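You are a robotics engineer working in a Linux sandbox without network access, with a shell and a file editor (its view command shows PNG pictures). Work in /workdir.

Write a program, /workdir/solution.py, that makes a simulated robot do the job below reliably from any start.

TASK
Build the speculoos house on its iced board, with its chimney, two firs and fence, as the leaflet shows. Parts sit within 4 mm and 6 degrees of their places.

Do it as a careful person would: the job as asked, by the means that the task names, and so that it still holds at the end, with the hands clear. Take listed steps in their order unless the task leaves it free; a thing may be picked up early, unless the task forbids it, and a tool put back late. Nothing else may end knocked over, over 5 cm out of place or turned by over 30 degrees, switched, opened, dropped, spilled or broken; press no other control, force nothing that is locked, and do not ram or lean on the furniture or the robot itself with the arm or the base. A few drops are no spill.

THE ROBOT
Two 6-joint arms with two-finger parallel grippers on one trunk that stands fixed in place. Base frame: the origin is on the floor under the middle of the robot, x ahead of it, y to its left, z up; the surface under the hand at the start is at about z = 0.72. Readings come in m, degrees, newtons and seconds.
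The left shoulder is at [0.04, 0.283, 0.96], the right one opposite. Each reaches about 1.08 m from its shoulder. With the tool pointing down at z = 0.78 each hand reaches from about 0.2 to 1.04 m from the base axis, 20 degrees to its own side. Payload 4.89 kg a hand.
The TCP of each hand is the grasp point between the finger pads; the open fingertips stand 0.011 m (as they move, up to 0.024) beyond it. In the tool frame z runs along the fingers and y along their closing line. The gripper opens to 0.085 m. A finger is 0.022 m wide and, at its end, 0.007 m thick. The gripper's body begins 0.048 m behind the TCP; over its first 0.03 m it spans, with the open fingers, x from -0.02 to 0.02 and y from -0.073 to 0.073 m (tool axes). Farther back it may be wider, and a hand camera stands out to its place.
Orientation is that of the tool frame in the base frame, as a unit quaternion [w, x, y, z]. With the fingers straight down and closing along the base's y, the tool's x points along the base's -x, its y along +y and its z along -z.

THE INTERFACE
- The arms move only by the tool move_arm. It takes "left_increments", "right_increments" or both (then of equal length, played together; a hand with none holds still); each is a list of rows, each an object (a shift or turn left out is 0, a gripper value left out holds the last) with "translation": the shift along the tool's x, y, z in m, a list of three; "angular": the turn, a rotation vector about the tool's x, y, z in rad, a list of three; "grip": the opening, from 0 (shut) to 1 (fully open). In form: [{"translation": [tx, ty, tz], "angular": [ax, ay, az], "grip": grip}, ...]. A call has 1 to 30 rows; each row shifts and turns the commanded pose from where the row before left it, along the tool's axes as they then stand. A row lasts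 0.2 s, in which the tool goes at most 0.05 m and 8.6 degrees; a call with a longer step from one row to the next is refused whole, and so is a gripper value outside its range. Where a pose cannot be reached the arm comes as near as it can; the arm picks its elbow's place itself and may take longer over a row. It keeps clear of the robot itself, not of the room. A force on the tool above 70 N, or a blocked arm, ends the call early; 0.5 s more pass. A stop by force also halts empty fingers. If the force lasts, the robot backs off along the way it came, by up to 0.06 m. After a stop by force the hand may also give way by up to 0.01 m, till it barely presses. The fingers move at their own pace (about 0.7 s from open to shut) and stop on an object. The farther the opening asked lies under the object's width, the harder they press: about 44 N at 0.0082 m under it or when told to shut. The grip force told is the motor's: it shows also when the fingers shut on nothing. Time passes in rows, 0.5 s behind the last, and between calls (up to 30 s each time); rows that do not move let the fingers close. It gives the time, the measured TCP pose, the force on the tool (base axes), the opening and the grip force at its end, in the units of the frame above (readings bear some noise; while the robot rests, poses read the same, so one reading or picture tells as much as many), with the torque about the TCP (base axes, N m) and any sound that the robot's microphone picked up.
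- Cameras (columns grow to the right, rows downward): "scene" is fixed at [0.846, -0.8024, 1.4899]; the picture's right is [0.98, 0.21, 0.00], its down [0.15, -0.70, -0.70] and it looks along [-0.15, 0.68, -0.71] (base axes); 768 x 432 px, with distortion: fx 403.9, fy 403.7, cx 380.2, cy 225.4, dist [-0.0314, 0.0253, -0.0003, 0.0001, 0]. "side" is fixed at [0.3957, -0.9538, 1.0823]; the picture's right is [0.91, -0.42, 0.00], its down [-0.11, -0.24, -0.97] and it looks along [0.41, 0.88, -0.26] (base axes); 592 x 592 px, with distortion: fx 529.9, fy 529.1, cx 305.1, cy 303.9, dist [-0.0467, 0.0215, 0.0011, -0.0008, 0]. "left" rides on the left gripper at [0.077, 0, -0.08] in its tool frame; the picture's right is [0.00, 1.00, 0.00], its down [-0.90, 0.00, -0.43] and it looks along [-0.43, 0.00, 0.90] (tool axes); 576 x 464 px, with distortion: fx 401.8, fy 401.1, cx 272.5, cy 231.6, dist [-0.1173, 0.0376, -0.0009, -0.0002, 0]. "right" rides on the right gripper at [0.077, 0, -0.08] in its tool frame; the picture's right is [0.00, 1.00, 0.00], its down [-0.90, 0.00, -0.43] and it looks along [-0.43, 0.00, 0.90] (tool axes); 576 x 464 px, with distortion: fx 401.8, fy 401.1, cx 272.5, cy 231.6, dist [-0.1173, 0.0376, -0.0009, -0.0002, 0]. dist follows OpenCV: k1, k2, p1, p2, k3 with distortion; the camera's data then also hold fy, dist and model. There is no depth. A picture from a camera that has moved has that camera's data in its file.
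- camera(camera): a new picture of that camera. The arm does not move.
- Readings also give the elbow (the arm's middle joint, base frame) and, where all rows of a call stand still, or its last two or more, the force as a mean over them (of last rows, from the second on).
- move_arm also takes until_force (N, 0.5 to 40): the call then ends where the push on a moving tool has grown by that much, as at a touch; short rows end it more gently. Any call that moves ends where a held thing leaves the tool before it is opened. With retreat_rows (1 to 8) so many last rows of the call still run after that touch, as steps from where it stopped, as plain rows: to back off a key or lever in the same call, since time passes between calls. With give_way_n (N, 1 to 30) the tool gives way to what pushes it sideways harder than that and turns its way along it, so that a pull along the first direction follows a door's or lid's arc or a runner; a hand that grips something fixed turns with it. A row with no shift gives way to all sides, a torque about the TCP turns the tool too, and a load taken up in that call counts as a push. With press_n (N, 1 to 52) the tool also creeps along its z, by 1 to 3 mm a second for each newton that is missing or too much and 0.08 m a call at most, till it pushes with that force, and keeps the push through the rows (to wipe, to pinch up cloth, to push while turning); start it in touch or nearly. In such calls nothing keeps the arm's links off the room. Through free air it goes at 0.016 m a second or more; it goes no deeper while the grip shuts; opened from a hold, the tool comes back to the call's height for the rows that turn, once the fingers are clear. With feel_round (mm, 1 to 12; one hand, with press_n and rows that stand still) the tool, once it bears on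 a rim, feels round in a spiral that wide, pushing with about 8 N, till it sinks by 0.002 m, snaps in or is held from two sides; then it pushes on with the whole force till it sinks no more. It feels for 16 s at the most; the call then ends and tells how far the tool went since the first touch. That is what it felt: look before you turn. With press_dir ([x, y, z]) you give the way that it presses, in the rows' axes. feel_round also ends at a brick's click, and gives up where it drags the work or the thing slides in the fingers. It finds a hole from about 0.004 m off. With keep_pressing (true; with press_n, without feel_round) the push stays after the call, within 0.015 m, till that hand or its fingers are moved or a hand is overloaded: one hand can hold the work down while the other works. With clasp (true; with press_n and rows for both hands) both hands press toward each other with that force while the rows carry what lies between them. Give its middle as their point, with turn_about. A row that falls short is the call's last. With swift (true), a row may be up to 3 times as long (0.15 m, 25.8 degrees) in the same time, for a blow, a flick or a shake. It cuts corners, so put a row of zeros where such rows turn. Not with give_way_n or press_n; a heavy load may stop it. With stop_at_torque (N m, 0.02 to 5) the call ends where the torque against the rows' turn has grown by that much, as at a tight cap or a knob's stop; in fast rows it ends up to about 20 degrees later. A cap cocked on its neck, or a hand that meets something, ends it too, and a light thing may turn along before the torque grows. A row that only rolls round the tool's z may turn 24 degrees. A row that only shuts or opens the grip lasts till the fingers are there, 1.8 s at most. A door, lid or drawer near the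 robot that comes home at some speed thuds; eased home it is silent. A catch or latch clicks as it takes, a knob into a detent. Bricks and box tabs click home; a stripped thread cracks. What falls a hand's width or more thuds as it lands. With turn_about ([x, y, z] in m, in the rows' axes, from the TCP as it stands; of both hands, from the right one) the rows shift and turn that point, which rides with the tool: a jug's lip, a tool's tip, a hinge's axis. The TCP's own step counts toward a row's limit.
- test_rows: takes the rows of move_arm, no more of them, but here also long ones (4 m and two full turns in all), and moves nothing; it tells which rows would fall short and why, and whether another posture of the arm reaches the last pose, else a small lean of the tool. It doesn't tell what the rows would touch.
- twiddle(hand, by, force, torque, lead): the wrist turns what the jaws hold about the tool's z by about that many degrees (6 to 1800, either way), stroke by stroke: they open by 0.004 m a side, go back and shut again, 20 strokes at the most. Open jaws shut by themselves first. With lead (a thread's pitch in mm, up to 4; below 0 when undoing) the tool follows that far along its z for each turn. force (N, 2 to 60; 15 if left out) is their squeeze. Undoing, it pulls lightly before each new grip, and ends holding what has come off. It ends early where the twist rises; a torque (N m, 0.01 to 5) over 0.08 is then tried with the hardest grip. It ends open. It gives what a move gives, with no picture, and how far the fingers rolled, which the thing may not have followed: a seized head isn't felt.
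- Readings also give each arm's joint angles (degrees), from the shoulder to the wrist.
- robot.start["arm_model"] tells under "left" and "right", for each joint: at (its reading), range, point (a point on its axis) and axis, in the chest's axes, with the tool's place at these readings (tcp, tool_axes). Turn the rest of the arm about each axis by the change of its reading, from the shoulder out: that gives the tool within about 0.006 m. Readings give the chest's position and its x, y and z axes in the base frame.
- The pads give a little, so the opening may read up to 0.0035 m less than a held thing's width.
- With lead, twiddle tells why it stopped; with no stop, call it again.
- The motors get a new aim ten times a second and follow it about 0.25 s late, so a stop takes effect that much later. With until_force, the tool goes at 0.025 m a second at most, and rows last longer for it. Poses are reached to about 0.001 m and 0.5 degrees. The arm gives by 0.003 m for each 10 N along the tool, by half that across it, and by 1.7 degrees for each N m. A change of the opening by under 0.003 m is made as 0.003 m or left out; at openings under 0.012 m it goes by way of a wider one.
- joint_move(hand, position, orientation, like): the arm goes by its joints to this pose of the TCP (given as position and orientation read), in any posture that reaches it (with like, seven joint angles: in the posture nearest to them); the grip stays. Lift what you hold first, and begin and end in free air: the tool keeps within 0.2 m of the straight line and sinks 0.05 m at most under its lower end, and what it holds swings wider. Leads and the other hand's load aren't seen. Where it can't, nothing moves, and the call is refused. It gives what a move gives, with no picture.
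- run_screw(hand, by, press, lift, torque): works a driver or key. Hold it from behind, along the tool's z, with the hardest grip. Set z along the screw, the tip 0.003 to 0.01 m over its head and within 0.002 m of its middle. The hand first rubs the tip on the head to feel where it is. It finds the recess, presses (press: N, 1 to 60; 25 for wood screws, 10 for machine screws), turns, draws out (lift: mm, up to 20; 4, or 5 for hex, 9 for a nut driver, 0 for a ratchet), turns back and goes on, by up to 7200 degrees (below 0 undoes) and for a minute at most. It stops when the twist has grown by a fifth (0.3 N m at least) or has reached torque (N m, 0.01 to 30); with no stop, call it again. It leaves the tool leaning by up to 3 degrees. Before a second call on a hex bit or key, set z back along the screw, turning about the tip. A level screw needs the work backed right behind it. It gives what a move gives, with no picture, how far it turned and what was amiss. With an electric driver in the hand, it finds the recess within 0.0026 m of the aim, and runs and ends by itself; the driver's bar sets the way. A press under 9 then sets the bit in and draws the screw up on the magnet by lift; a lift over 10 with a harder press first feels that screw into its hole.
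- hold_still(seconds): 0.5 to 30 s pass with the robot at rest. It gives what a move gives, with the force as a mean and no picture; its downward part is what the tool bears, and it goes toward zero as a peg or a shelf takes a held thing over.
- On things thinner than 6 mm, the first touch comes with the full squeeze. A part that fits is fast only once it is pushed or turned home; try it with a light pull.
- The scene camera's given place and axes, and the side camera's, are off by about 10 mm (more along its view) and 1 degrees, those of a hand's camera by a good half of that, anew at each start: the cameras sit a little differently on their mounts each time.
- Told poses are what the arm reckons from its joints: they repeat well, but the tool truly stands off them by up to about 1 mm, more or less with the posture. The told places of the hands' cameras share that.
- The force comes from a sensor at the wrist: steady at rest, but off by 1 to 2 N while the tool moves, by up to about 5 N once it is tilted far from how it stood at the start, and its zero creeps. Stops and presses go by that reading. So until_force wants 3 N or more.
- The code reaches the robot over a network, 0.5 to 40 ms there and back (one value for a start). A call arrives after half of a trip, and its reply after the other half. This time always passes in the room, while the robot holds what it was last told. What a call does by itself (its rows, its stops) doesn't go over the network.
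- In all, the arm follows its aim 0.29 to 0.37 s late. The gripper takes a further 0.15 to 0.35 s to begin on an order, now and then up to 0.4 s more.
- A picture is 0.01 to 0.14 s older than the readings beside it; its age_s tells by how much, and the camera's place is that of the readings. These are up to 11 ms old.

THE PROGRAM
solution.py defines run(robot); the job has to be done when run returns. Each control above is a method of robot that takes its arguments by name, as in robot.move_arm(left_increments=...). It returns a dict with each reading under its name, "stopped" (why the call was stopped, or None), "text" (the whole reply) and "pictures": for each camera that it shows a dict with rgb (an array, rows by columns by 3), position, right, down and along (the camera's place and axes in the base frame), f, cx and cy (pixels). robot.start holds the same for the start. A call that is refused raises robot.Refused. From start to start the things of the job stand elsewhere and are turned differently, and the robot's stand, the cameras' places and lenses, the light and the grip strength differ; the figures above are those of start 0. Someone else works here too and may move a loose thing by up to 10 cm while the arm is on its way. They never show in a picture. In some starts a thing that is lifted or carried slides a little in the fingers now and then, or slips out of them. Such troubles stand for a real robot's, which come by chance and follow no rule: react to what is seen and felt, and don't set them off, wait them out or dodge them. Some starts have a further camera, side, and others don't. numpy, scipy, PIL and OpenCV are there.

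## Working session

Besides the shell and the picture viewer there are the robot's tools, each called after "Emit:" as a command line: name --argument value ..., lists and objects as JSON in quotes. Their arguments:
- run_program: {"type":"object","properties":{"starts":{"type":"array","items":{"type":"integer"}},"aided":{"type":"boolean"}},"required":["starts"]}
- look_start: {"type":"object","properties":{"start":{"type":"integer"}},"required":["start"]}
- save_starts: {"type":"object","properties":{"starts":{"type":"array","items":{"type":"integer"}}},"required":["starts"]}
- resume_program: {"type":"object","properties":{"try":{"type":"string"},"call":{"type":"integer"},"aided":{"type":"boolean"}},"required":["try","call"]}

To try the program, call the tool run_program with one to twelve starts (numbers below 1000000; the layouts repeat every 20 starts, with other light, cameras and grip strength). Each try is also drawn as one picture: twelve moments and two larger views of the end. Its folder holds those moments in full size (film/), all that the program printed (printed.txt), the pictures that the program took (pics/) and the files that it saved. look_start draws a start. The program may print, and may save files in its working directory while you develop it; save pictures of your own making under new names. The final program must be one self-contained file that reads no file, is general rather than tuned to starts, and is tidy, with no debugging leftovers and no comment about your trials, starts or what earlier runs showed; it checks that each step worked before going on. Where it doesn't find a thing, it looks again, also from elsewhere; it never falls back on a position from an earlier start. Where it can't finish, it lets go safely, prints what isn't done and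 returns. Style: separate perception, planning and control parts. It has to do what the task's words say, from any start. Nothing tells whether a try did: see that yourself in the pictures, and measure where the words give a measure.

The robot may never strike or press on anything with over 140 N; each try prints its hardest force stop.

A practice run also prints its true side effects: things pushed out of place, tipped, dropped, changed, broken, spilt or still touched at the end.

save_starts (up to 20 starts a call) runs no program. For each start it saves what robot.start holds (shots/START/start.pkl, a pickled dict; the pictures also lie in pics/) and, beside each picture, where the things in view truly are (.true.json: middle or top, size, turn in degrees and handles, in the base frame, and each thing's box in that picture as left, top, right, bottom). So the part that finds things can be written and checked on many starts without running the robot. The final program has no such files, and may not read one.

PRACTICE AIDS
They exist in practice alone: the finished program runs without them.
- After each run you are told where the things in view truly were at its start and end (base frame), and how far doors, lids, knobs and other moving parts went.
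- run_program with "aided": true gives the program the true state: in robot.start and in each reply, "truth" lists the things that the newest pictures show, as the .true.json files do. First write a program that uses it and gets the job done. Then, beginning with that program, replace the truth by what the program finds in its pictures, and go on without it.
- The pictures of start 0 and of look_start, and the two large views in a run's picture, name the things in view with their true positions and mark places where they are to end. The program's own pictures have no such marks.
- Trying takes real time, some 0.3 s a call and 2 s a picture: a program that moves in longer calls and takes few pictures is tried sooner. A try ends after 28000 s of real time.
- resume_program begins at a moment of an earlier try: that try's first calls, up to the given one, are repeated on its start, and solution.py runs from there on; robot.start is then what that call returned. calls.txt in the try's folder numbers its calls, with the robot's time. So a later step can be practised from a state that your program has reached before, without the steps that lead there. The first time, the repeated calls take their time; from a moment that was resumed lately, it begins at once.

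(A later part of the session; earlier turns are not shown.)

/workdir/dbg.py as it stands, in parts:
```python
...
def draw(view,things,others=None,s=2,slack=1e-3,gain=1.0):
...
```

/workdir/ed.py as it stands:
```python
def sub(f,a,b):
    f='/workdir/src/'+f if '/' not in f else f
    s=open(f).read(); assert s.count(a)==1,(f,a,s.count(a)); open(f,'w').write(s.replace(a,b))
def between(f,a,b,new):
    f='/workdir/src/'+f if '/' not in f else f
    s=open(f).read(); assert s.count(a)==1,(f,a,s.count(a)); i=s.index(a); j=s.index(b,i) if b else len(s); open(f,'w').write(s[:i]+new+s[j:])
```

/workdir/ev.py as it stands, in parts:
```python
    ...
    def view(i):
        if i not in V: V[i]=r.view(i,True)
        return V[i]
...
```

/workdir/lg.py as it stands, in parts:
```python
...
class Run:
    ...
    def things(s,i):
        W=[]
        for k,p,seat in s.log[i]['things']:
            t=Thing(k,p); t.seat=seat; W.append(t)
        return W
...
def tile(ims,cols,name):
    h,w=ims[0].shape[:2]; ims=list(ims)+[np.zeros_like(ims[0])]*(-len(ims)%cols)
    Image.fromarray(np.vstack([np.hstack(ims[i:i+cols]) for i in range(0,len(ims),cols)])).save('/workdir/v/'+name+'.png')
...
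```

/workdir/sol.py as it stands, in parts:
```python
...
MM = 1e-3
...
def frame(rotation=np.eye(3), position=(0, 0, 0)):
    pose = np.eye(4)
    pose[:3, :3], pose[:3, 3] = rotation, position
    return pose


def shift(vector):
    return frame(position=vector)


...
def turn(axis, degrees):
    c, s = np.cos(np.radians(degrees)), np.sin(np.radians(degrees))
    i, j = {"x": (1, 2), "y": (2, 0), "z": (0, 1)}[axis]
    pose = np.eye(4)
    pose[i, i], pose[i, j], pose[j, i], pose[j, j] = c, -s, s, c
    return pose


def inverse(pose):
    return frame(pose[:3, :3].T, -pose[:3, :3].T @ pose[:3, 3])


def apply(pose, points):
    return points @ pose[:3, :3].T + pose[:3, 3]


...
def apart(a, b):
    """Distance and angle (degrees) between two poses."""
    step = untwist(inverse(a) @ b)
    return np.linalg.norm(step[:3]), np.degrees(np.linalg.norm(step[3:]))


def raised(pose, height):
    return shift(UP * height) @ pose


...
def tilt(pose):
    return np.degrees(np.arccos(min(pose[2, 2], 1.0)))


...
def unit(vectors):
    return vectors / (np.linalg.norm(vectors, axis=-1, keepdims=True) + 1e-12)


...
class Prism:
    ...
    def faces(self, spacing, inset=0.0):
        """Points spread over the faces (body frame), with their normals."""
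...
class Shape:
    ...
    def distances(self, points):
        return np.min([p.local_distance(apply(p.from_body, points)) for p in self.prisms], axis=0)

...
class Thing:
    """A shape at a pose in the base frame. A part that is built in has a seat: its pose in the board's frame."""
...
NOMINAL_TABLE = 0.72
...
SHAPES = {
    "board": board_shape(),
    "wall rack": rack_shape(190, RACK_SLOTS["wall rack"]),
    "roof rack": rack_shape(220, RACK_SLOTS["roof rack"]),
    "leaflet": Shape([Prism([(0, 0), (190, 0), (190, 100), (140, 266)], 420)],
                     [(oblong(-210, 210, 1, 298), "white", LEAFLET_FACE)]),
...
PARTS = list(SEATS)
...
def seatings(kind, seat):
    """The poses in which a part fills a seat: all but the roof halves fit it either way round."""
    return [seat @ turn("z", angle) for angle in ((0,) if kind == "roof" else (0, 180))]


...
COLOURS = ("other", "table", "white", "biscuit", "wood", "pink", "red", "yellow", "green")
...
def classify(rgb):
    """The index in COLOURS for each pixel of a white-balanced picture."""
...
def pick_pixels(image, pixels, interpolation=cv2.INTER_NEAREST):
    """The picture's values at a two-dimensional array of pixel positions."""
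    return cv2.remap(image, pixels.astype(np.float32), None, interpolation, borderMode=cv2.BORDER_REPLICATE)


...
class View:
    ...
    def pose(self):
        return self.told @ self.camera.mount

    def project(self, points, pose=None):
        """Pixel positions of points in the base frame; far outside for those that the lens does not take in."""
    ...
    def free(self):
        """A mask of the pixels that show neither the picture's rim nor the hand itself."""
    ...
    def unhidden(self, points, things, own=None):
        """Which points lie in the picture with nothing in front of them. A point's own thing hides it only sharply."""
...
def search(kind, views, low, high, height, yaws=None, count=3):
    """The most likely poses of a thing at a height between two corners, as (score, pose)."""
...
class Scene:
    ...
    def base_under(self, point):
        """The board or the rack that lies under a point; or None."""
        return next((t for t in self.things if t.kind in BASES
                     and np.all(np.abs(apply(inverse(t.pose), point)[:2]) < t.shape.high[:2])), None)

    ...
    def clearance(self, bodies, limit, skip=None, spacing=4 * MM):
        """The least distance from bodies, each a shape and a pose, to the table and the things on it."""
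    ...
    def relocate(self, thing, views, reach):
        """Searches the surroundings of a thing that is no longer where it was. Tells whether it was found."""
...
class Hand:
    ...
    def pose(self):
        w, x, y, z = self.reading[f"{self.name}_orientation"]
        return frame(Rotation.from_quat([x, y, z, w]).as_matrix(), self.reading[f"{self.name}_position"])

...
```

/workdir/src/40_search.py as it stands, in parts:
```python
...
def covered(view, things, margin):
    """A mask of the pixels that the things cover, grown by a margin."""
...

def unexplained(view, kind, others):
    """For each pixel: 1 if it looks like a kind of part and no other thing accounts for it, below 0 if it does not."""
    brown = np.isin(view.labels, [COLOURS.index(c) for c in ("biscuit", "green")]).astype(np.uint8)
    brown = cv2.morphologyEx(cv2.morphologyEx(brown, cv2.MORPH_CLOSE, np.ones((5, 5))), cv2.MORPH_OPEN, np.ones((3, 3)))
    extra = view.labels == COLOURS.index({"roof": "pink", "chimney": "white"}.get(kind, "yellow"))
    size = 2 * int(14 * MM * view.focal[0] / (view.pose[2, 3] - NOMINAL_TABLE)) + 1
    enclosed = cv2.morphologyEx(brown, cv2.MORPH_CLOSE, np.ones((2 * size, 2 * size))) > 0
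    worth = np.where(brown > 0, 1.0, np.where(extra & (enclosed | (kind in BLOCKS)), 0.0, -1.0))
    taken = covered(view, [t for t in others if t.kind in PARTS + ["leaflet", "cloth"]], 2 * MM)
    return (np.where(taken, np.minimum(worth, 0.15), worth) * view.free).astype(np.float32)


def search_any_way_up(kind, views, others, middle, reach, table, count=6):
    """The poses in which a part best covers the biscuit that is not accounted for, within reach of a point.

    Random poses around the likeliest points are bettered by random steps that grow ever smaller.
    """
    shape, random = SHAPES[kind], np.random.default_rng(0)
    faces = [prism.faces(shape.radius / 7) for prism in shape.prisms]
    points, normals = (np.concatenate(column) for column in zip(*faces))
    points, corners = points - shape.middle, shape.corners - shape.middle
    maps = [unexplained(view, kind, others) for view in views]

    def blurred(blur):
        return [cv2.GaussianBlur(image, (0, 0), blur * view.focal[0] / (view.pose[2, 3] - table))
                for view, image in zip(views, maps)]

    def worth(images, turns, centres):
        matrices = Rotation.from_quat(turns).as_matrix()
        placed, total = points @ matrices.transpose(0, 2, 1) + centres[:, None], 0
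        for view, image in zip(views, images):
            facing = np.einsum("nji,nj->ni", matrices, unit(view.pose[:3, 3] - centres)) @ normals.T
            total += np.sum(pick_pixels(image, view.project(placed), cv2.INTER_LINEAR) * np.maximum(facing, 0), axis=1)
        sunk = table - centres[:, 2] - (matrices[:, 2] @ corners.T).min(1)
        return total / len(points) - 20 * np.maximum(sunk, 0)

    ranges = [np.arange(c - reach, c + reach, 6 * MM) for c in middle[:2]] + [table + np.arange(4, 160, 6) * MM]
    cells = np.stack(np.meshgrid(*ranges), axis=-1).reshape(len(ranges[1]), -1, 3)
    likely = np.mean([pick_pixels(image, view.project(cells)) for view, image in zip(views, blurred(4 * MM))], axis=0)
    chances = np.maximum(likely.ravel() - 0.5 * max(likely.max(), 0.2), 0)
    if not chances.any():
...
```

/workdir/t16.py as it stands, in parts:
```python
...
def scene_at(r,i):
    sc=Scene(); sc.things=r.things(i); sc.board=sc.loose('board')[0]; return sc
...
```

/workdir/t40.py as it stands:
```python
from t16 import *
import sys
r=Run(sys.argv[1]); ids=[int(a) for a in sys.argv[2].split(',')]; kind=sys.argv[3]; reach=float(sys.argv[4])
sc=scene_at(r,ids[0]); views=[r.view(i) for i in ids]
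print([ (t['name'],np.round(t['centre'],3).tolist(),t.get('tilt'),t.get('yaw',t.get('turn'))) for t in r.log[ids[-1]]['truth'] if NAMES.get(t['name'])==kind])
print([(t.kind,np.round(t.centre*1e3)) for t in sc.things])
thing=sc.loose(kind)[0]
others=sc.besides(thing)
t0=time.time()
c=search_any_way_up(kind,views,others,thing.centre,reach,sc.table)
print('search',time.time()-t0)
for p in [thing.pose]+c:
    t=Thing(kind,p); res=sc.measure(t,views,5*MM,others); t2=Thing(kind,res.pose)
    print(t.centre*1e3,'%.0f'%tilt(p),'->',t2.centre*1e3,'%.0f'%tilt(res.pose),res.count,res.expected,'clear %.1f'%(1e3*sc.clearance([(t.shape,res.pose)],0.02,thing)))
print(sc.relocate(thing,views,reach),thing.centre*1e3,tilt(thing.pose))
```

```bash
cd /workdir; grep -E "NOTE (un)?found" runs/01[4-7]_*/trace.txt | cut -c1-210
```

```text
runs/014_start104/trace.txt: 333.6 NOTE found # side wall [36, 37, 38] [572.6 -71.1 731.8] y-3.2 t[-0. -0.] seated err [ 1. -0.  0.] tilt 0/0 yaw -0
runs/014_start104/trace.txt: 565.4 NOTE found # chimney [59, 60, 61] [ 440.7 -126.9  727. ] y153.4 t[-0.5 89.4]  err [-0.  2. -4.] tilt 90/90 yaw 0
runs/014_start104/trace.txt: 614.2 NOTE unfound # chimney [65, 66, 67] [ 440.7 -126.9  727. ] y153.4 t[-0.5 89.4]  err [-0.  2. -4.] tilt 90/90 yaw 0
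runs/014_start104/trace.txt: 632.9 NOTE unfound # chimney [68, 69, 70] [ 440.7 -126.9  727. ] y153.4 t[-0.5 89.4]  err [-0.  2. -4.] tilt 90/90 yaw 0
runs/014_start104/trace.txt: 660.0 NOTE found # chimney [71, 72, 73] [ 441.7 -128.3  731.3] y153.6 t[-0.3 89.7]  err [1. 0. 0.] tilt 90/90 yaw 1
runs/014_start104/trace.txt:1059.2 NOTE unfound # pointed fir [108, 109, 110] [ 594.4 -148.5  731. ] y-3.6 t[-0.  0.] seated err [-2. -1. -1.] tilt 0/0 yaw 0
runs/014_start104/trace.txt:1075.4 NOTE found # pointed fir [111, 112, 113] [361.1 -83.7 875.7] y-150.0 t[-42.3  43.6]  err [-227. -133.   88.] tilt 106/0 yaw 33
runs/014_start104/trace.txt:1117.0 NOTE unfound # pointed fir [116, 117, 118] [361.1 -83.7 875.7] y-150.0 t[-42.3  43.6]  err [-227. -133.   88.] tilt 106/0 yaw 33
runs/014_start104/trace.txt:1136.6 NOTE unfound # pointed fir [119, 120, 121] [361.1 -83.7 875.7] y-150.0 t[-42.3  43.6]  err [-227. -133.   88.] tilt 106/0 yaw 33
runs/014_start104/trace.txt:1163.2 NOTE unfound # pointed fir [122, 123, 124] [361.1 -83.7 875.7] y-150.0 t[-42.3  43.6]  err [-227. -133.   88.] tilt 106/0 yaw 33
runs/014_start104/trace.txt:1182.8 NOTE unfound # pointed fir [125, 126, 127] [361.1 -83.7 875.7] y-150.0 t[-42.3  43.6]  err [-227. -133.   88.] tilt 106/0 yaw 33
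runs/014_start104/trace.txt:1229.6 NOTE unfound # pointed fir [130, 131, 132] [361.1 -83.7 875.7] y-150.0 t[-42.3  43.6]  err [-227. -133.   88.] tilt 106/0 yaw 33
runs/014_start104/trace.txt:1248.2 NOTE unfound # pointed fir [133, 134, 135] [361.1 -83.7 875.7] y-150.0 t[-42.3  43.6]  err [-227. -133.   88.] tilt 106/0 yaw 33
runs/014_start104/trace.txt:1276.1 NOTE unfound # pointed fir [136, 137, 138] [361.1 -83.7 875.7] y-150.0 t[-42.3  43.6]  err [-227. -133.   88.] tilt 106/0 yaw 33
runs/014_start104/trace.txt:1295.4 NOTE unfound # pointed fir [139, 140, 141] [361.1 -83.7 875.7] y-150.0 t[-42.3  43.6]  err [-227. -133.   88.] tilt 106/0 yaw 33
runs/014_start104/trace.txt:1336.9 NOTE found # pointed fir [144, 145, 146] [ 216.9 -195.1  735. ] y-105.5 t[-18.8   0.4]  err [-383.  -61.    1.] tilt 19/0 yaw 79
runs/014_start104/trace.txt:1370.5 NOTE unfound # pointed fir [149, 150, 151] [ 216.9 -195.1  735. ] y-105.5 t[-18.8   0.4]  err [-383.  -61.    1.] tilt 19/0 yaw 79
runs/014_start104/trace.txt:1390.1 NOTE found # pointed fir [152, 153, 154] [157.8  68.1 845.5] y-99.9 t[ 41.3 -11. ]  err [-413.  -51.   37.] tilt 137/0 yaw 83
runs/014_start104/trace.txt:1427.0 NOTE unfound # pointed fir [157, 158, 159] [157.8  68.1 845.5] y-99.9 t[ 41.3 -11. ]  err [-413.  -51.   37.] tilt 137/0 yaw 83
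runs/014_start104/trace.txt:1445.3 NOTE unfound # pointed fir [160, 161, 162] [157.8  68.1 845.5] y-99.9 t[ 41.3 -11. ]  err [-413.  -51.   37.] tilt 137/0 yaw 83
runs/014_start104/trace.txt:1472.0 NOTE found # pointed fir [163, 164, 165] [166.4 160.6 719.5] y107.3 t[-10.4  19.8]  err [-398.   82.  -16.] tilt 23/0 yaw -70
runs/014_start104/trace.txt:1502.8 NOTE unfound # pointed fir [168, 169, 170] [166.4 160.6 719.5] y107.3 t[-10.4  19.8]  err [-398.   82.  -16.] tilt 23/0 yaw -70
runs/014_start104/trace.txt:1517.6 NOTE unfound # pointed fir [171, 172, 173] [166.4 160.6 719.5] y107.3 t[-10.4  19.8]  err [-398.   82.  -16.] tilt 23/0 yaw -70
runs/014_start104/trace.txt:1541.0 NOTE unfound # pointed fir [174, 175] [166.4 160.6 719.5] y107.3 t[-10.4  19.8]  err [-398.   82.  -16.] tilt 23/0 yaw -70
runs/014_start104/trace.txt:1556.4 NOTE unfound # pointed fir [176, 177] [166.4 160.6 719.5] y107.3 t[-10.4  19.8]  err [-398.   82.  -16.] tilt 23/0 yaw -70
runs/014_start104/trace.txt:1600.0 NOTE unfound # pointed fir [180, 181, 182] [166.4 160.6 719.5] y107.3 t[-10.4  19.8]  err [-398.   82.  -16.] tilt 23/0 yaw -70
runs/014_start104/trace.txt:1614.9 NOTE unfound # pointed fir [183, 184, 185] [166.4 160.6 719.5] y107.3 t[-10.4  19.8]  err [-398.   82.  -16.] tilt 23/0 yaw -70
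runs/014_start104/trace.txt:1639.5 NOTE unfound # pointed fir [186, 187] [166.4 160.6 719.5] y107.3 t[-10.4  19.8]  err [-398.   82.  -16.] tilt 23/0 yaw -70
runs/014_start104/trace.txt:1657.1 NOTE unfound # pointed fir [188, 189] [166.4 160.6 719.5] y107.3 t[-10.4  19.8]  err [-398.   82.  -16.] tilt 23/0 yaw -70
runs/014_start104/trace.txt:1698.1 NOTE unfound # pointed fir [192, 193, 194] [166.4 160.6 719.5] y107.3 t[-10.4  19.8]  err [-398.   82.  -16.] tilt 23/0 yaw -70
runs/014_start104/trace.txt:1713.0 NOTE unfound # pointed fir [195, 196, 197] [166.4 160.6 719.5] y107.3 t[-10.4  19.8]  err [-398.   82.  -16.] tilt 23/0 yaw -70
runs/014_start104/trace.txt:1739.7 NOTE unfound # pointed fir [198, 199] [166.4 160.6 719.5] y107.3 t[-10.4  19.8]  err [-398.   82.  -16.] tilt 23/0 yaw -70
runs/014_start104/trace.txt:1754.2 NOTE unfound # pointed fir [200, 201] [166.4 160.6 719.5] y107.3 t[-10.4  19.8]  err [-398.   82.  -16.] tilt 23/0 yaw -70
runs/014_start104/trace.txt:1837.5 NOTE unfound # pointed fir [206, 207, 208] [166.4 160.6 719.5] y107.3 t[-10.4  19.8]  err [-398.   82.  -16.] tilt 23/0 yaw -70
runs/014_start104/trace.txt:1852.4 NOTE unfound # pointed fir [209, 210, 211] [166.4 160.6 719.5] y107.3 t[-10.4  19.8]  err [-398.   82.  -16.] tilt 23/0 yaw -70
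runs/014_start104/trace.txt:1876.9 NOTE unfound # pointed fir [212, 213] [166.4 160.6 719.5] y107.3 t[-10.4  19.8]  err [-398.   82.  -16.] tilt 23/0 yaw -70
runs/014_start104/trace.txt:1893.6 NOTE unfound # pointed fir [214, 215] [166.4 160.6 719.5] y107.3 t[-10.4  19.8]  err [-398.   82.  -16.] tilt 23/0 yaw -70
runs/014_start105/trace.txt: 411.9 NOTE found # side wall [43, 44, 45] [694.8 168.2 748.1] y88.7 t[-0.5 89.4]  err [-1.  0.  2.] tilt 90/90 yaw 1
runs/014_start105/trace.txt: 694.1 NOTE found # roof [68, 69, 70] [ 766.5 -489.7  728.4] y4.4 t[0. 0.]  err [ 1.  0. -0.] tilt 0/0 yaw 0
runs/014_start111/trace.txt: 921.0 NOTE found # fence [92, 93, 94] [672.5 161.2 729.4] y-84.3 t[-0. -0.]  err [-1. -1.  0.] tilt 0/0 yaw 1
runs/014_start118/trace.txt: 996.6 NOTE found # fence [100, 101, 102] [624.2  76.2 732.4] y-90.2 t[ 0. -0.] seated err [ 0.  0. -5.] tilt 0/8 yaw -0
runs/015_start121/trace.txt: 531.3 NOTE found # roof [48, 49, 50] [ 701.5 -288.   729.1] y-89.1 t[0. 0.]  err [1. 2. 1.] tilt 0/0 yaw -0
runs/015_start122/trace.txt: 937.3 NOTE found # pointed fir [90, 91, 92] [ 755.8 -122.6  770.2] y2.2 t[69.7  0.1]  err [-1. -1.  1.] tilt 110/110 yaw 0
runs/015_start123/trace.txt: 495.4 NOTE found # roof [49, 50, 51] [ 908.4 -290.5  719.7] y-74.5 t[ 0. -0.]  err [0. 0. 0.] tilt 0/0 yaw 1
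runs/015_start134/trace.txt: 711.8 NOTE unfound # chimney [66, 67, 68] [ 541.3 -371.5  698. ] y-40.7 t[ 0.2 -0.3]  err [ 78. -76. -11.] tilt 0/90 yaw 26
runs/015_start134/trace.txt: 736.6 NOTE found # chimney [69, 70, 71] [ 461.4 -298.1  764.9] y-66.5 t[ -2.5 -17.2]  err [ 4.  0. 13.] tilt 163/90 yaw 0
runs/015_start136/trace.txt: 525.5 NOTE found # roof [53, 54, 55] [715.1  15.5 825.5] y176.3 t[-42.   -0.1]  err [-0.  1. -0.] tilt 42/42 yaw -1
runs/016_start147/trace.txt: 483.8 NOTE found # roof [46, 47, 48] [775.7 105.4 819.4] y96.3 t[-43.4  -0.4]  err [-0.  3. -5.] tilt 43/42 yaw -1
runs/016_start147/trace.txt: 590.1 NOTE found # roof [58, 59, 60] [787.2  34.8 824.7] y-82.3 t[-44.2   0.3]  err [0. 2. 1.] tilt 44/42 yaw 1
runs/016_start147/trace.txt: 632.5 NOTE found # roof [64, 65, 66] [788.4  26.6 823.8] y97.1 t[44.2  0. ]  err [ -1.  11. -18.] tilt 136/42 yaw 0
runs/016_start147/trace.txt: 675.1 NOTE found # roof [67, 68, 69] [787.   34.8 825. ] y-82.1 t[-43.7   0.5]  err [0. 2. 1.] tilt 44/42 yaw 1
runs/016_start147/trace.txt: 695.2 NOTE found # roof [70, 71, 72] [ 885.4 -306.6  728.1] y-92.9 t[0. 0.]  err [ 0.  2. -0.] tilt 0/0 yaw 0
runs/016_start147/trace.txt: 725.8 NOTE found # roof [75, 76, 77] [787.1  34.7 824.7] y-82.0 t[-44.    0.5]  err [0. 2. 1.] tilt 44/42 yaw 1
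runs/016_start148/trace.txt: 550.3 NOTE found # roof [52, 53, 54] [707.7 -65.7 825.7] y91.1 t[-42.    0.1]  err [-0. -1. -0.] tilt 42/42 yaw 0
runs/016_start150/trace.txt: 522.7 NOTE found # roof [49, 50, 51] [ 762.7 -309.4  729.4] y-163.0 t[ 0. -0.]  err [-0.  1.  1.] tilt 0/0 yaw -0
runs/016_start150/trace.txt: 967.0 NOTE found # fence [93, 94, 95] [565.1 405.1 729.3] y-91.4 t[ 0. -0.]  err [-1.  0.  0.] tilt 0/0 yaw 1
runs/017_start161/trace.txt: 445.4 NOTE found # window gable [35, 36, 37] [732.3  64.3 732.8] y-92.2 t[ 0. -0.]  err [ 103. -421.   49.] tilt 0/112 yaw 72
runs/017_start161/trace.txt: 556.7 NOTE unfound # door gable [45, 46, 47] [732.7  64.1 731.4] y87.7 t[-0.  0.] seated err [ -98. -304.    2.] tilt 0/0 yaw -4
runs/017_start161/trace.txt: 578.9 NOTE unfound # door gable [48, 49, 50] [732.7  64.1 731.4] y87.7 t[-0.  0.] seated err [ -98. -304.    2.] tilt 0/0 yaw -4
runs/017_start161/trace.txt: 605.4 NOTE unfound # door gable [51, 52, 53] [732.7  64.1 731.4] y87.7 t[-0.  0.] seated err [ -98. -304.    2.] tilt 0/0 yaw -4
runs/017_start161/trace.txt: 624.7 NOTE found # door gable [54, 55, 56] [965.9 362.4 852.9] y151.6 t[ 40.7 -41.6]  err [126. -62.  85.] tilt 68/0 yaw 60
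runs/017_start161/trace.txt: 665.0 NOTE unfound # door gable [59, 60, 61] [965.9 362.4 852.9] y151.6 t[ 40.7 -41.6]  err [126. -62.  85.] tilt 68/0 yaw 60
runs/017_start161/trace.txt: 685.0 NOTE unfound # door gable [62, 63, 64] [965.9 362.4 852.9] y151.6 t[ 40.7 -41.6]  err [126. -62.  85.] tilt 68/0 yaw 60
runs/017_start161/trace.txt: 715.2 NOTE unfound # door gable [65, 66, 67] [965.9 362.4 852.9] y151.6 t[ 40.7 -41.6]  err [126. -62.  85.] tilt 68/0 yaw 60
runs/017_start161/trace.txt: 735.4 NOTE unfound # door gable [68, 69, 70] [965.9 362.4 852.9] y151.6 t[ 40.7 -41.6]  err [126. -62.  85.] tilt 68/0 yaw 60
runs/017_start161/trace.txt: 778.2 NOTE unfound # door gable [73, 74, 75] [965.9 362.4 852.9] y151.6 t[ 40.7 -41.6]  err [126. -62.  85.] tilt 68/0 yaw 60
runs/017_start161/trace.txt: 797.2 NOTE unfound # door gable [76, 77, 78] [965.9 362.4 852.9] y151.6 t[ 40.7 -41.6]  err [126. -62.  85.] tilt 68/0 yaw 60
runs/017_start161/trace.txt: 827.9 NOTE unfound # door gable [79, 80, 81] [965.9 362.4 852.9] y151.6 t[ 40.7 -41.6]  err [126. -62.  85.] tilt 68/0 yaw 60
runs/017_start161/trace.txt: 848.1 NOTE unfound # door gable [82, 83, 84] [965.9 362.4 852.9] y151.6 t[ 40.7 -41.6]  err [126. -62.  85.] tilt 68/0 yaw 60
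runs/017_start161/trace.txt: 894.8 NOTE unfound # door gable [87, 88, 89] [965.9 362.4 852.9] y151.6 t[ 40.7 -41.6]  err [126. -62.  85.] tilt 68/0 yaw 60
runs/017_start161/trace.txt: 914.7 NOTE unfound # door gable [90, 91, 92] [965.9 362.4 852.9] y151.6 t[ 40.7 -41.6]  err [126. -62.  85.] tilt 68/0 yaw 60
runs/017_start161/trace.txt: 951.2 NOTE unfound # door gable [93, 94, 95] [965.9 362.4 852.9] y151.6 t[ 40.7 -41.6]  err [126. -62.  85.] tilt 68/0 yaw 60
runs/017_start161/trace.txt: 968.7 NOTE unfound # door gable [96, 97, 98] [965.9 362.4 852.9] y151.6 t[ 40.7 -41.6]  err [126. -62.  85.] tilt 68/0 yaw 60
runs/017_start161/trace.txt:1018.5 NOTE unfound # door gable [101, 102, 103] [965.9 362.4 852.9] y151.6 t[ 40.7 -41.6]  err [126. -62.  85.] tilt 68/0 yaw 60
runs/017_start161/trace.txt:1036.2 NOTE unfound # door gable [104, 105, 106] [965.9 362.4 852.9] y151.6 t[ 40.7 -41.6]  err [126. -62.  85.] tilt 68/0 yaw 60
runs/017_start161/trace.txt:1066.6 NOTE unfound # door gable [107, 108, 109] [965.9 362.4 852.9] y151.6 t[ 40.7 -41.6]  err [126. -62.  85.] tilt 68/0 yaw 60
runs/017_start161/trace.txt:1085.8 NOTE unfound # door gable [110, 111, 112] [965.9 362.4 852.9] y151.6 t[ 40.7 -41.6]  err [126. -62.  85.] tilt 68/0 yaw 60
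runs/017_start161/trace.txt:1137.9 NOTE unfound # door gable [115, 116, 117] [965.9 362.4 852.9] y151.6 t[ 40.7 -41.6]  err [126. -62.  85.] tilt 68/0 yaw 60
runs/017_start161/trace.txt:1156.7 NOTE unfound # door gable [118, 119, 120] [965.9 362.4 852.9] y151.6 t[ 40.7 -41.6]  err [126. -62.  85.] tilt 68/0 yaw 60
runs/017_start161/trace.txt:1190.1 NOTE unfound # door gable [121, 122, 123] [965.9 362.4 852.9] y151.6 t[ 40.7 -41.6]  err [126. -62.  85.] tilt 68/0 yaw 60
runs/017_start161/trace.txt:1209.2 NOTE unfound # door gable [124, 125, 126] [965.9 362.4 852.9] y151.6 t[ 40.7 -41.6]  err [126. -62.  85.] tilt 68/0 yaw 60
runs/017_start161/trace.txt:1262.0 NOTE unfound # door gable [129, 130, 131] [965.9 362.4 852.9] y151.6 t[ 40.7 -41.6]  err [126. -62.  85.] tilt 68/0 yaw 60
runs/017_start161/trace.txt:1281.0 NOTE unfound # door gable [132, 133, 134] [965.9 362.4 852.9] y151.6 t[ 40.7 -41.6]  err [126. -62.  85.] tilt 68/0 yaw 60
runs/017_start161/trace.txt:1311.8 NOTE unfound # door gable [135, 136, 137] [965.9 362.4 852.9] y151.6 t[ 40.7 -41.6]  err [126. -62.  85.] tilt 68/0 yaw 60
runs/017_start161/trace.txt:1331.2 NOTE unfound # door gable [138, 139, 140] [965.9 362.4 852.9] y151.6 t[ 40.7 -41.6]  err [126. -62.  85.] tilt 68/0 yaw 60
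runs/017_start161/trace.txt:1374.0 NOTE unfound # door gable [143, 144, 145] [965.9 362.4 852.9] y151.6 t[ 40.7 -41.6]  err [126. -62.  85.] tilt 68/0 yaw 60
runs/017_start161/trace.txt:1393.0 NOTE unfound # door gable [146, 147, 148] [965.9 362.4 852.9] y151.6 t[ 40.7 -41.6]  err [126. -62.  85.] tilt 68/0 yaw 60
runs/017_start161/trace.txt:1422.8 NOTE unfound # door gable [149, 150, 151] [965.9 362.4 852.9] y151.6 t[ 40.7 -41.6]  err [126. -62.  85.] tilt 68/0 yaw 60
runs/017_start161/trace.txt:1443.2 NOTE unfound # door gable [152, 153, 154] [965.9 362.4 852.9] y151.6 t[ 40.7 -41.6]  err [126. -62.  85.] tilt 68/0 yaw 60
runs/017_start161/trace.txt:1490.4 NOTE unfound # door gable [157, 158, 159] [965.9 362.4 852.9] y151.6 t[ 40.7 -41.6]  err [126. -62.  85.] tilt 68/0 yaw 60
runs/017_start161/trace.txt:1509.4 NOTE unfound # door gable [160, 161, 162] [965.9 362.4 852.9] y151.6 t[ 40.7 -41.6]  err [126. -62.  85.] tilt 68/0 yaw 60
runs/017_start161/trace.txt:1544.4 NOTE unfound # door gable [163, 164, 165] [965.9 362.4 852.9] y151.6 t[ 40.7 -41.6]  err [126. -62.  85.] tilt 68/0 yaw 60
runs/017_start161/trace.txt:1566.3 NOTE unfound # door gable [166, 167, 168] [965.9 362.4 852.9] y151.6 t[ 40.7 -41.6]  err [126. -62.  85.] tilt 68/0 yaw 60
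runs/017_start161/trace.txt:1619.2 NOTE unfound # door gable [171, 172, 173] [965.9 362.4 852.9] y151.6 t[ 40.7 -41.6]  err [126. -62.  85.] tilt 68/0 yaw 60
runs/017_start161/trace.txt:1638.3 NOTE unfound # door gable [174, 175, 176] [965.9 362.4 852.9] y151.6 t[ 40.7 -41.6]  err [126. -62.  85.] tilt 68/0 yaw 60
runs/017_start161/trace.txt:1669.9 NOTE unfound # door gable [177, 178, 179] [965.9 362.4 852.9] y151.6 t[ 40.7 -41.6]  err [126. -62.  85.] tilt 68/0 yaw 60
runs/017_start161/trace.txt:1690.5 NOTE unfound # door gable [180, 181, 182] [965.9 362.4 852.9] y151.6 t[ 40.7 -41.6]  err [126. -62.  85.] tilt 68/0 yaw 60
runs/017_start161/trace.txt:1734.7 NOTE unfound # door gable [185, 186, 187] [965.9 362.4 852.9] y151.6 t[ 40.7 -41.6]  err [126. -62.  85.] tilt 68/0 yaw 60
runs/017_start161/trace.txt:1753.9 NOTE unfound # door gable [188, 189, 190] [965.9 362.4 852.9] y151.6 t[ 40.7 -41.6]  err [126. -62.  85.] tilt 68/0 yaw 60
runs/017_start161/trace.txt:1787.2 NOTE unfound # door gable [191, 192, 193] [965.9 362.4 852.9] y151.6 t[ 40.7 -41.6]  err [126. -62.  85.] tilt 68/0 yaw 60
runs/017_start161/trace.txt:1807.3 NOTE unfound # door gable [194, 195, 196] [965.9 362.4 852.9] y151.6 t[ 40.7 -41.6]  err [126. -62.  85.] tilt 68/0 yaw 60
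runs/017_start161/trace.txt:1856.5 NOTE unfound # door gable [199, 200, 201] [965.9 362.4 852.9] y151.6 t[ 40.7 -41.6]  err [126. -62.  85.] tilt 68/0 yaw 60
runs/017_start161/trace.txt:1877.0 NOTE unfound # door gable [202, 203, 204] [965.9 362.4 852.9] y151.6 t[ 40.7 -41.6]  err [126. -62.  85.] tilt 68/0 yaw 60
runs/017_start161/trace.txt:1908.7 NOTE unfound # door gable [205, 206, 207] [965.9 362.4 852.9] y151.6 t[ 40.7 -41.6]  err [126. -62.  85.] tilt 68/0 yaw 60
runs/017_start161/trace.txt:1928.8 NOTE unfound # door gable [208, 209, 210] [965.9 362.4 852.9] y151.6 t[ 40.7 -41.6]  err [126. -62.  85.] tilt 68/0 yaw 60
runs/017_start161/trace.txt:1971.3 NOTE unfound # door gable [213, 214, 215] [965.9 362.4 852.9] y151.6 t[ 40.7 -41.6]  err [126. -62.  85.] tilt 68/0 yaw 60
runs/017_start161/trace.txt:1989.4 NOTE unfound # door gable [216, 217, 218] [965.9 362.4 852.9] y151.6 t[ 40.7 -41.6]  err [126. -62.  85.] tilt 68/0 yaw 60
runs/017_start161/trace.txt:2020.0 NOTE unfound # door gable [219, 220, 221] [965.9 362.4 852.9] y151.6 t[ 40.7 -41.6]  err [126. -62.  85.] tilt 68/0 yaw 60
runs/017_start161/trace.txt:2040.4 NOTE unfound # door gable [222, 223, 224] [965.9 362.4 852.9] y151.6 t[ 40.7 -41.6]  err [126. -62.  85.] tilt 68/0 yaw 60
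runs/017_start161/trace.txt:2089.2 NOTE unfound # door gable [227, 228, 229] [965.9 362.4 852.9] y151.6 t[ 40.7 -41.6]  err [126. -62.  85.] tilt 68/0 yaw 60
runs/017_start161/trace.txt:2107.2 NOTE unfound # door gable [230, 231, 232] [965.9 362.4 852.9] y151.6 t[ 40.7 -41.6]  err [126. -62.  85.] tilt 68/0 yaw 60
runs/017_start161/trace.txt:2138.3 NOTE unfound # door gable [233, 234, 235] [965.9 362.4 852.9] y151.6 t[ 40.7 -41.6]  err [126. -62.  85.] tilt 68/0 yaw 60
runs/017_start161/trace.txt:2156.9 NOTE unfound # door gable [236, 237, 238] [965.9 362.4 852.9] y151.6 t[ 40.7 -41.6]  err [126. -62.  85.] tilt 68/0 yaw 60
runs/017_start161/trace.txt:2204.7 NOTE unfound # door gable [241, 242, 243] [965.9 362.4 852.9] y151.6 t[ 40.7 -41.6]  err [126. -62.  85.] tilt 68/0 yaw 60
runs/017_start161/trace.txt:2223.8 NOTE unfound # door gable [244, 245, 246] [965.9 362.4 852.9] y151.6 t[ 40.7 -41.6]  err [126. -62.  85.] tilt 68/0 yaw 60
runs/017_start161/trace.txt:2255.7 NOTE unfound # door gable [247, 248, 249] [965.9 362.4 852.9] y151.6 t[ 40.7 -41.6]  err [126. -62.  85.] tilt 68/0 yaw 60
runs/017_start161/trace.txt:2275.8 NOTE unfound # door gable [250, 251, 252] [965.9 362.4 852.9] y151.6 t[ 40.7 -41.6]  err [126. -62.  85.] tilt 68/0 yaw 60
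runs/017_start161/trace.txt:2326.9 NOTE unfound # door gable [255, 256, 257] [965.9 362.4 852.9] y151.6 t[ 40.7 -41.6]  err [126. -62.  85.] tilt 68/0 yaw 60
runs/017_start161/trace.txt:2346.6 NOTE unfound # door gable [258, 259, 260] [965.9 362.4 852.9] y151.6 t[ 40.7 -41.6]  err [126. -62.  85.] tilt 68/0 yaw 60
runs/017_start161/trace.txt:2378.1 NOTE unfound # door gable [261, 262, 263] [965.9 362.4 852.9] y151.6 t[ 40.7 -41.6]  err [126. -62.  85.] tilt 68/0 yaw 60
runs/017_start161/trace.txt:2398.1 NOTE unfound # door gable [264, 265, 266] [965.9 362.4 852.9] y151.6 t[ 40.7 -41.6]  err [126. -62.  85.] tilt 68/0 yaw 60
runs/017_start163/trace.txt: 590.0 NOTE unfound # chimney [57, 58, 59] [ 534.7 -173.   698.8] y-19.9 t[15.  -0.2]  err [190.  50. -11.] tilt 15/90 yaw 14
runs/017_start163/trace.txt: 609.9 NOTE found # chimney [60, 61, 62] [ 328.  -233.6  719.7] y-33.9 t[ -5. -51.]  err [-0.  1.  2.] tilt 51/90 yaw 0
runs/017_start171/trace.txt: 611.1 NOTE unfound # chimney [55, 56, 57] [ 655.8 -305.   698. ] y66.6 t[-0. -0.]  err [ 53.  21. -11.] tilt 0/90 yaw -26
runs/017_start171/trace.txt: 632.3 NOTE unfound # chimney [58, 59, 60] [ 655.8 -305.   698. ] y66.6 t[-0. -0.]  err [ 53.  21. -11.] tilt 0/90 yaw -26
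runs/017_start171/trace.txt: 662.0 NOTE unfound # chimney [61, 62, 63] [ 655.8 -305.   698. ] y66.6 t[-0. -0.]  err [ 53.  21. -11.] tilt 0/90 yaw -26
runs/017_start171/trace.txt: 684.2 NOTE unfound # chimney [64, 65, 66] [ 655.8 -305.   698. ] y66.6 t[-0. -0.]  err [ 53.  21. -11.] tilt 0/90 yaw -26
```

```bash
cd /workdir && cat > t42.py <<'EOF'
# synthetic fallen parts painted into real pictures; how often does relocate find them?
from t16 import *
import sys,re,collections
BASE={'biscuit':(125,66,20),'white':(190,192,195),'pink':(200,150,160),'green':(40,120,50)}
def paint(view,part,others,rng):
    eye=view.pose[:3,3]; S=3; H,W=view.labels.shape
    img=np.zeros((H*S,W*S,3),np.float32); alpha=np.zeros((H*S,W*S),np.float32); rows=[]
    for p in part.shape.prisms:
        P,N=p.faces(0.22*MM*np.linalg.norm(eye-part.centre)/.32 if part.shape.radius<.05 else .4*MM)
        col=np.tile(np.array(BASE[p.colour],np.float32),(len(P),1)); keep=np.ones(len(P),bool)
        for outline,colour,place in part.shape.patches:
            L=apply(inverse(place),P); m=np.abs(L[:,1])<1e-4
            mask=np.zeros((800,800),np.uint8); cv2.fillPoly(mask,[np.round(np.array(outline)*4+(400,100)).astype(np.int32)],1)
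            u=np.round(L[:,::2]/MM*4+(400,100)).astype(int).clip(0,799); m&=mask[u[:,1],u[:,0]]>0
            col[m]=BASE[colour] if colour else (200,160,40)
        P=apply(part.pose,P); N=N@part.pose[:3,:3].T; f=np.sum(N*(eye-P),1)>0
        P,N,col=P[f],N[f],col[f]; col*=(0.72+0.28*N[:,2:3]+.08*N[:,:1])
        rows.append((P,col))
    P,col=(np.concatenate(c) for c in zip(*rows))
    ok=np.concatenate([view.unhidden(c,[t for t in others if np.linalg.norm(t.centre-part.centre)<.3]) for c in np.array_split(P,len(P)//30000+1)]); P,col=P[ok],col[ok]
    o=np.argsort(-np.linalg.norm(P-eye,axis=1)); u=np.round((view.project(P[o])+.5)*S-.5).astype(int); col=col[o]
    z=np.full((H*S,W*S),-1); 
    for dx,dy in itertools.product((-1,0,1),repeat=2) if part.shape.radius>=.05 else ((0,0),(1,0),(0,1),(1,1)):
        np.maximum.at(z,((u[:,1]+dy).clip(0,H*S-1),(u[:,0]+dx).clip(0,W*S-1)),np.arange(len(u)))
    if not len(u): return
    alpha=(z>=0).astype(np.float32); img=col[z]*alpha[...,None]
    img,alpha=(cv2.GaussianBlur(cv2.resize(a,(W,H),interpolation=cv2.INTER_AREA),(0,0),.7) for a in (img,alpha))
    view.rgb=(view.rgb*(1-alpha[...,None])+img+rng.normal(size=img.shape)*2*alpha[...,None]).astype(np.float32).clip(0,255)
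    view.labels=classify(cv2.GaussianBlur(view.rgb,(0,0),.6))
def triples():
    out=[]
    for d in sorted(glob.glob('runs/01[5-7]_*')):
        if '161' in d or '147' in d: continue
        for l in open(d+'/trace.txt'):
            m=re.search(r'NOTE found # (?:roof|fence) \[(\d+), (\d+), (\d+)\]|review \[(\d+), (\d+), (\d+)\] missed \[\]',l)
            if m: out.append((os.path.basename(d),[int(g) for g in m.groups() if g],'NOTE' in l))
    return out
def trial(n):
    rng=np.random.default_rng(n); T=triples(); T=[t for t in T if t[2]==(n%2==0)]; name,ids,_=T[rng.integers(len(T))]
    r=Run(name); j=min(ids[-1]+1,len(r.log)-1); sc=scene_at(r,j); sc.table=r.log[j]['table']; views=[r.view(i) for i in ids]
    kind=['chimney','chimney','fence','pointed fir','side wall','door gable','forked fir','roof'][n//2%8]
    v=views[1]; d=v.pose[:3,:3]@np.array([0,-.08,1]); spot=v.pose[:3,3]+d*(sc.table-v.pose[2,3])/d[2]
    for _ in range(200):
        ways=[turn('x',90),turn('x',90),turn('x',-90),turn('y',90),turn('x',180),np.eye(4),turn('x',rng.uniform(50,80))] if kind=='chimney' else [np.eye(4),turn('x',rng.uniform(-20,20)),turn('y',rng.uniform(-20,20))] if kind=='roof' else [turn('x',90),turn('x',-90),turn('x',rng.uniform(55,90))@turn('y',rng.uniform(0,360))]
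        part=Thing(kind,np.eye(4)); P=turn('z',rng.uniform(0,360))@ways[rng.integers(len(ways))]@shift(-part.shape.middle)
        P=shift((*(spot[:2]+rng.uniform(-.11,.11,2)),.96))@P
        gap=lambda P:sc.clearance([(part.shape,P)],.01,part,.004)
        while gap(P)>.0004: P=raised(P,-max(gap(P)-.0003,.0002))
        part.pose=P
        if apply(P,part.shape.corners)[:,2].min()<sc.table+.026: break
    for v in views: paint(v,part,sc.things,rng)
    lost=Thing(kind,shift((*spot[:2],sc.table-.02))); sc.things.append(lost)
    t0=time.time(); ok=sc.relocate(lost,views,.144); mid=shift(part.shape.middle)
    e=min((apart(lost.pose@mid,s@mid) for s in seatings(kind,P)),key=lambda e:e[1])
    res='unfound' if not ok else 'good' if e[0]<.006 and e[1]<10 else 'WRONG'
    return res,kind,'%3d %s %s %s tilt %.0f base %s err %.0f mm %.0f deg %.0fs'%(n,res,kind,name,tilt(P),getattr(sc.base_under(part.centre),'kind',None),e[0]*1e3,e[1],time.time()-t0),views,part,lost
if __name__=='__main__':
    if sys.argv[1]=='show':
        ims=[]
        for n in sys.argv[2:]:
            _,_,txt,views,part,lost=trial(int(n)); print(txt)
            for v in views:
                u=v.project(part.centre).astype(int)*2; im=draw(v,[lost],s=2)
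                ims.append(np.pad(im,((600,600),(600,600),(0,0)))[u[1]+440:u[1]+760,u[0]+440:u[0]+760])
        tile(ims,3,'a'); sys.exit()
    C=collections.Counter()
    for n in range(*map(int,sys.argv[1:])):
        res,kind,txt,*_=trial(n); C[kind,res]+=1; C['ALL',res]+=1
        if res!='good': print(txt,flush=True)
    print(sorted(C.items()))
EOF
export OMP_NUM_THREADS=1; (time python3 t42.py 0 32 > /tmp/a.txt 2>&1) 2>&1 | grep real & python3 t42.py 32 64 > /tmp/b.txt 2>&1; wait; cat /tmp/a.txt /tmp/b.txt | cut -c1-420
```

```text
real	2m37.479s
  1 unfound chimney 016_start149 tilt 90 base None err 110 mm 101 deg 5s
 16 WRONG chimney 016_start148 tilt 90 base board err 13 mm 88 deg 5s
 18 unfound chimney 016_start150 tilt 90 base None err 139 mm 114 deg 4s
[(('ALL', 'WRONG'), 1), (('ALL', 'good'), 29), (('ALL', 'unfound'), 2), (('chimney', 'WRONG'), 1), (('chimney', 'good'), 5), (('chimney', 'unfound'), 2), (('door gable', 'good'), 4), (('fence', 'good'), 4), (('forked fir', 'good'), 4), (('pointed fir', 'good'), 4), (('roof', 'good'), 4), (('side wall', 'good'), 4)]
 35 WRONG chimney 015_start124 tilt 90 base None err 1 mm 55 deg 4s
 45 unfound forked fir 017_start169 tilt 90 base board err 138 mm 102 deg 3s
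 47 WRONG roof 015_start124 tilt 0 base board err 18 mm 180 deg 3s
 48 WRONG chimney 015_start121 tilt 90 base roof rack err 2 mm 41 deg 4s
 63 WRONG roof 016_start149 tilt 0 base None err 53 mm 179 deg 3s
[(('ALL', 'WRONG'), 4), (('ALL', 'good'), 27), (('ALL', 'unfound'), 1), (('chimney', 'WRONG'), 2), (('chimney', 'good'), 6), (('door gable', 'good'), 4), (('fence', 'good'), 4), (('forked fir', 'good'), 3), (('forked fir', 'unfound'), 1), (('pointed fir', 'good'), 4), (('roof', 'WRONG'), 2), (('roof', 'good'), 2), (('side wall', 'good'), 4)]
```

```bash
cd /workdir && cat > /tmp/e.py <<'EOF'
import sys; sys.path.insert(0,'/workdir')
from ed import *
f='src/40_search.py'
s=open(f).read()
i=s.index('def unexplained(')
s=s[:i]+'''def unexplained(view, kind, others):
    """How well each pixel suits a kind of part's biscuit, and its trim: from 1 to -1, and little if accounted for."""
    brown = np.isin(view.labels, [COLOURS.index(c) for c in ("biscuit", "green")]).astype(np.uint8)
    brown = cv2.morphologyEx(cv2.morphologyEx(brown, cv2.MORPH_CLOSE, np.ones((5, 5))), cv2.MORPH_OPEN, np.ones((3, 3)))
    trim = view.labels == COLOURS.index({"roof": "pink", "chimney": "white"}.get(kind, "yellow"))
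    size = 2 * int(14 * MM * view.focal[0] / (view.pose[2, 3] - NOMINAL_TABLE)) + 1
    enclosed = cv2.morphologyEx(brown, cv2.MORPH_CLOSE, np.ones((2 * size, 2 * size))) > 0
    worth = np.dstack([np.select([brown > 0, trim & enclosed], [1, 0], -1), np.select([trim, brown > 0], [1, -0.5], -1)])
    taken = covered(view, [t for t in others if t.kind in PARTS + ["leaflet", "cloth"]], 2 * MM)
    return (np.where(taken[..., None], np.minimum(worth, 0.15), worth) * view.free[..., None]).astype(np.float32)


def outer_faces(shape):
    """Points spread over the outside of a shape, their normals, and which of them lie on biscuit."""
    faces = [prism.faces(shape.radius / 7) for prism in shape.prisms]
    points, normals = (np.concatenate(column) for column in zip(*faces))
    is_biscuit = np.repeat([prism.colour == "biscuit" for prism in shape.prisms], [len(p) for p, _ in faces])
    outside = shape.distances(points + MM * normals) > 0
    return points[outside], normals[outside], is_biscuit[outside]


def best_of_each_way_up(turns, scores, count):
    """The indices of the best few orientations (quaternions) for each side of a body that can be uppermost."""
    up = Rotation.from_quat(turns).as_matrix()[:, 2]
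    ranked = np.argsort(-scores)
    sides = np.argmax(np.c_[up, -up], axis=1)[ranked]
    return np.concatenate([ranked[sides == side][:count] for side in range(6)])


def search_any_way_up(kind, views, others, middle, reach, table):
    """The poses in which a part best covers the biscuit that is not accounted for, within reach of a point.

    Random poses around the likeliest points are bettered by random steps that grow ever smaller.
    """
    shape, random = SHAPES[kind], np.random.default_rng(0)
    points, normals, is_biscuit = outer_faces(shape)
    points, corners = points - shape.middle, shape.corners - shape.middle
    maps = [unexplained(view, kind, others) for view in views]

    def blurred(blur):
        return [cv2.GaussianBlur(image, (0, 0), blur * view.focal[0] / (view.pose[2, 3] - table))
                for view, image in zip(views, maps)]

    def worth(images, turns, centres):
        matrices = Rotation.from_quat(turns).as_matrix()
        placed, total = points @ matrices.transpose(0, 2, 1) + centres[:, None], 0
        for view, image in zip(views, images):
            facing = np.einsum("nji,nj->ni", matrices, unit(view.pose[:3, 3] - centres)) @ normals.T
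            suits = pick_pixels(image, view.project(placed), cv2.INTER_LINEAR)
            total += np.sum(np.where(is_biscuit, suits[..., 0], suits[..., 1]) * np.maximum(facing, 0), axis=1)
        sunk = table - centres[:, 2] - (matrices[:, 2] @ corners.T).min(1)
        return total / len(points) - 20 * np.maximum(sunk, 0)

    ranges = [np.arange(c - reach, c + reach, 6 * MM) for c in middle[:2]] + [table + np.arange(4, 160, 6) * MM]
    cells = np.stack(np.meshgrid(*ranges), axis=-1).reshape(len(ranges[1]), -1, 3)
    likely = np.mean([pick_pixels(image[..., 0], view.project(cells))
                      for view, image in zip(views, blurred(4 * MM))], axis=0)
    chances = np.maximum(likely.ravel() - 0.5 * max(likely.max(), 0.2), 0)
    if not chances.any():
        return []
    centres = cells.reshape(-1, 3)[random.choice(len(chances), 4000, p=chances / chances.sum())]
    resting = np.c_[random.choice([0, 90, -90], 2000), random.uniform(0, 360, 2000)]
    turns = np.r_[Rotation.from_euler("xz", resting, degrees=True).as_quat(), unit(random.normal(size=(2000, 4)))]
    for stride, kept, trials in ((8, 60, 12), (6, 30, 24), (4, 15, 40), (2.5, 8, 40), (1.5, 5, 40)):
        images = blurred(stride * MM / 2)
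        scores = worth(images, turns, centres)
        best = best_of_each_way_up(turns, scores, kept)
        turns, centres, scores, count = turns[best], centres[best], scores[best], len(best)
        for _ in range(3):
            steps = random.normal(size=(count * trials, 6)) * random.uniform(0.2, 1, (count * trials, 1)) * stride * MM
            turned = Rotation.from_rotvec(steps[:, 3:] * 2 / shape.radius) * Rotation.from_quat(turns.repeat(trials, 0))
            turned, moved = turned.as_quat(), centres.repeat(trials, 0) + steps[:, :3]
            tried = worth(images, turned, moved)
            pick = np.argmax(tried.reshape(count, trials), axis=1) + trials * np.arange(count)
            better = tried[pick] > scores
            turns[better], centres[better], scores[better] = (new[pick][better] for new in (turned, moved, tried))
    return [frame(Rotation.from_quat(turns[index]).as_matrix(), centres[index]) @ shift(-shape.middle)
            for index in best_of_each_way_up(turns, scores, 1) if scores[index] > 0.4 * scores.max()]
'''
open(f,'w').write(s)
EOF
python3 /tmp/e.py && cat build.sh && sh build.sh && export OMP_NUM_THREADS=1 && python3 t40.py 017_start171 55,56,57 chimney 0.144 | tail -9; python3 t42.py 0 32 > /tmp/a.txt 2>&1 & python3 t42.py 32 64 > /tmp/b.txt 2>&1; wait; cat /tmp/a.txt /tmp/b.txt | cut -c1-120
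```

```text
cat src/*.py > sol.py
if [ "$1" = final ]; then cp sol.py solution.py; elif [ "$1" = dev ]; then cat sol.py dev/99_dev.py > solution.py; fi
[('board', array([782., -90., 731.])), ('leaflet', array([1038.,  -78.,  853.])), ('wall rack', array([767., 216., 733.])), ('fence', array([663., 253., 751.])), ('fence', array([671., 162., 750.])), ('side wall', array([ 803., -136.,  770.])), ('side wall', array([817., -52., 770.])), ('door gable', array([771., -88., 794.])), ('window gable', array([ 850., -100.,  794.])), ('roof rack', array([ 771., -394.,  732.])), ('forked fir', array([ 721., -339.,  767.])), ('forked fir', array([ 771., -340.,  767.])), ('pointed fir', array([ 821., -340.,  774.])), ('pointed fir', array([ 871., -340.,  774.])), ('roof', array([817., -53., 834.])), ('roof', array([ 804., -135.,  834.])), ('chimney', array([ 656., -305.,  720.]))]
search 3.8716025352478027
[ 655.8 -305.   720. ] 0 -> [ 655.8 -305.   720. ] 0 0 280 clear -22.0
[ 600.8 -328.2  739.3] 90 -> [ 598.4 -328.5  736.1] 92 188 454 clear -3.1
[ 602.6 -324.7  731.7] 91 -> [ 602.7 -324.5  731.5] 91 425 470 clear -0.2
[ 601.1 -327.6  740.6] 89 -> [ 599.2 -328.2  735.9] 88 145 493 clear -3.6
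[ 602.6 -324.2  732.3] 89 -> [ 602.7 -324.5  731.5] 91 426 470 clear -0.2
[ 601.9 -324.5  743.2] 175 -> [ 600.4 -324.8  738.1] 132 378 688 clear -5.7
True [ 602.7 -324.5  731.5] 90.57163979518441
  1 unfound chimney 016_start149 tilt 90 base None err 110 mm 101 deg 5s
 11 unfound door gable 015_start129 tilt 88 base board err 131 mm 90 deg 4s
[(('ALL', 'good'), 30), (('ALL', 'unfound'), 2), (('chimney', 'good'), 7), (('chimney', 'unfound'), 1), (('door gable', 
 49 unfound chimney 015_start121 tilt 180 base board err 74 mm 180 deg 5s
 63 WRONG roof 016_start149 tilt 0 base None err 17 mm 180 deg 4s
[(('ALL', 'WRONG'), 1), (('ALL', 'good'), 30), (('ALL', 'unfound'), 1), (('chimney', 'good'), 7), (('chimney', 'unfound'
```

```bash
cd /workdir && export OMP_NUM_THREADS=1; python3 t42.py show 1 11 49 63
```

```text
  1 unfound chimney 016_start149 tilt 90 base None err 110 mm 101 deg 5s
 11 unfound door gable 015_start129 tilt 88 base board err 131 mm 90 deg 4s
 49 unfound chimney 015_start121 tilt 180 base board err 74 mm 180 deg 5s
 63 WRONG roof 016_start149 tilt 0 base None err 17 mm 180 deg 4s
```

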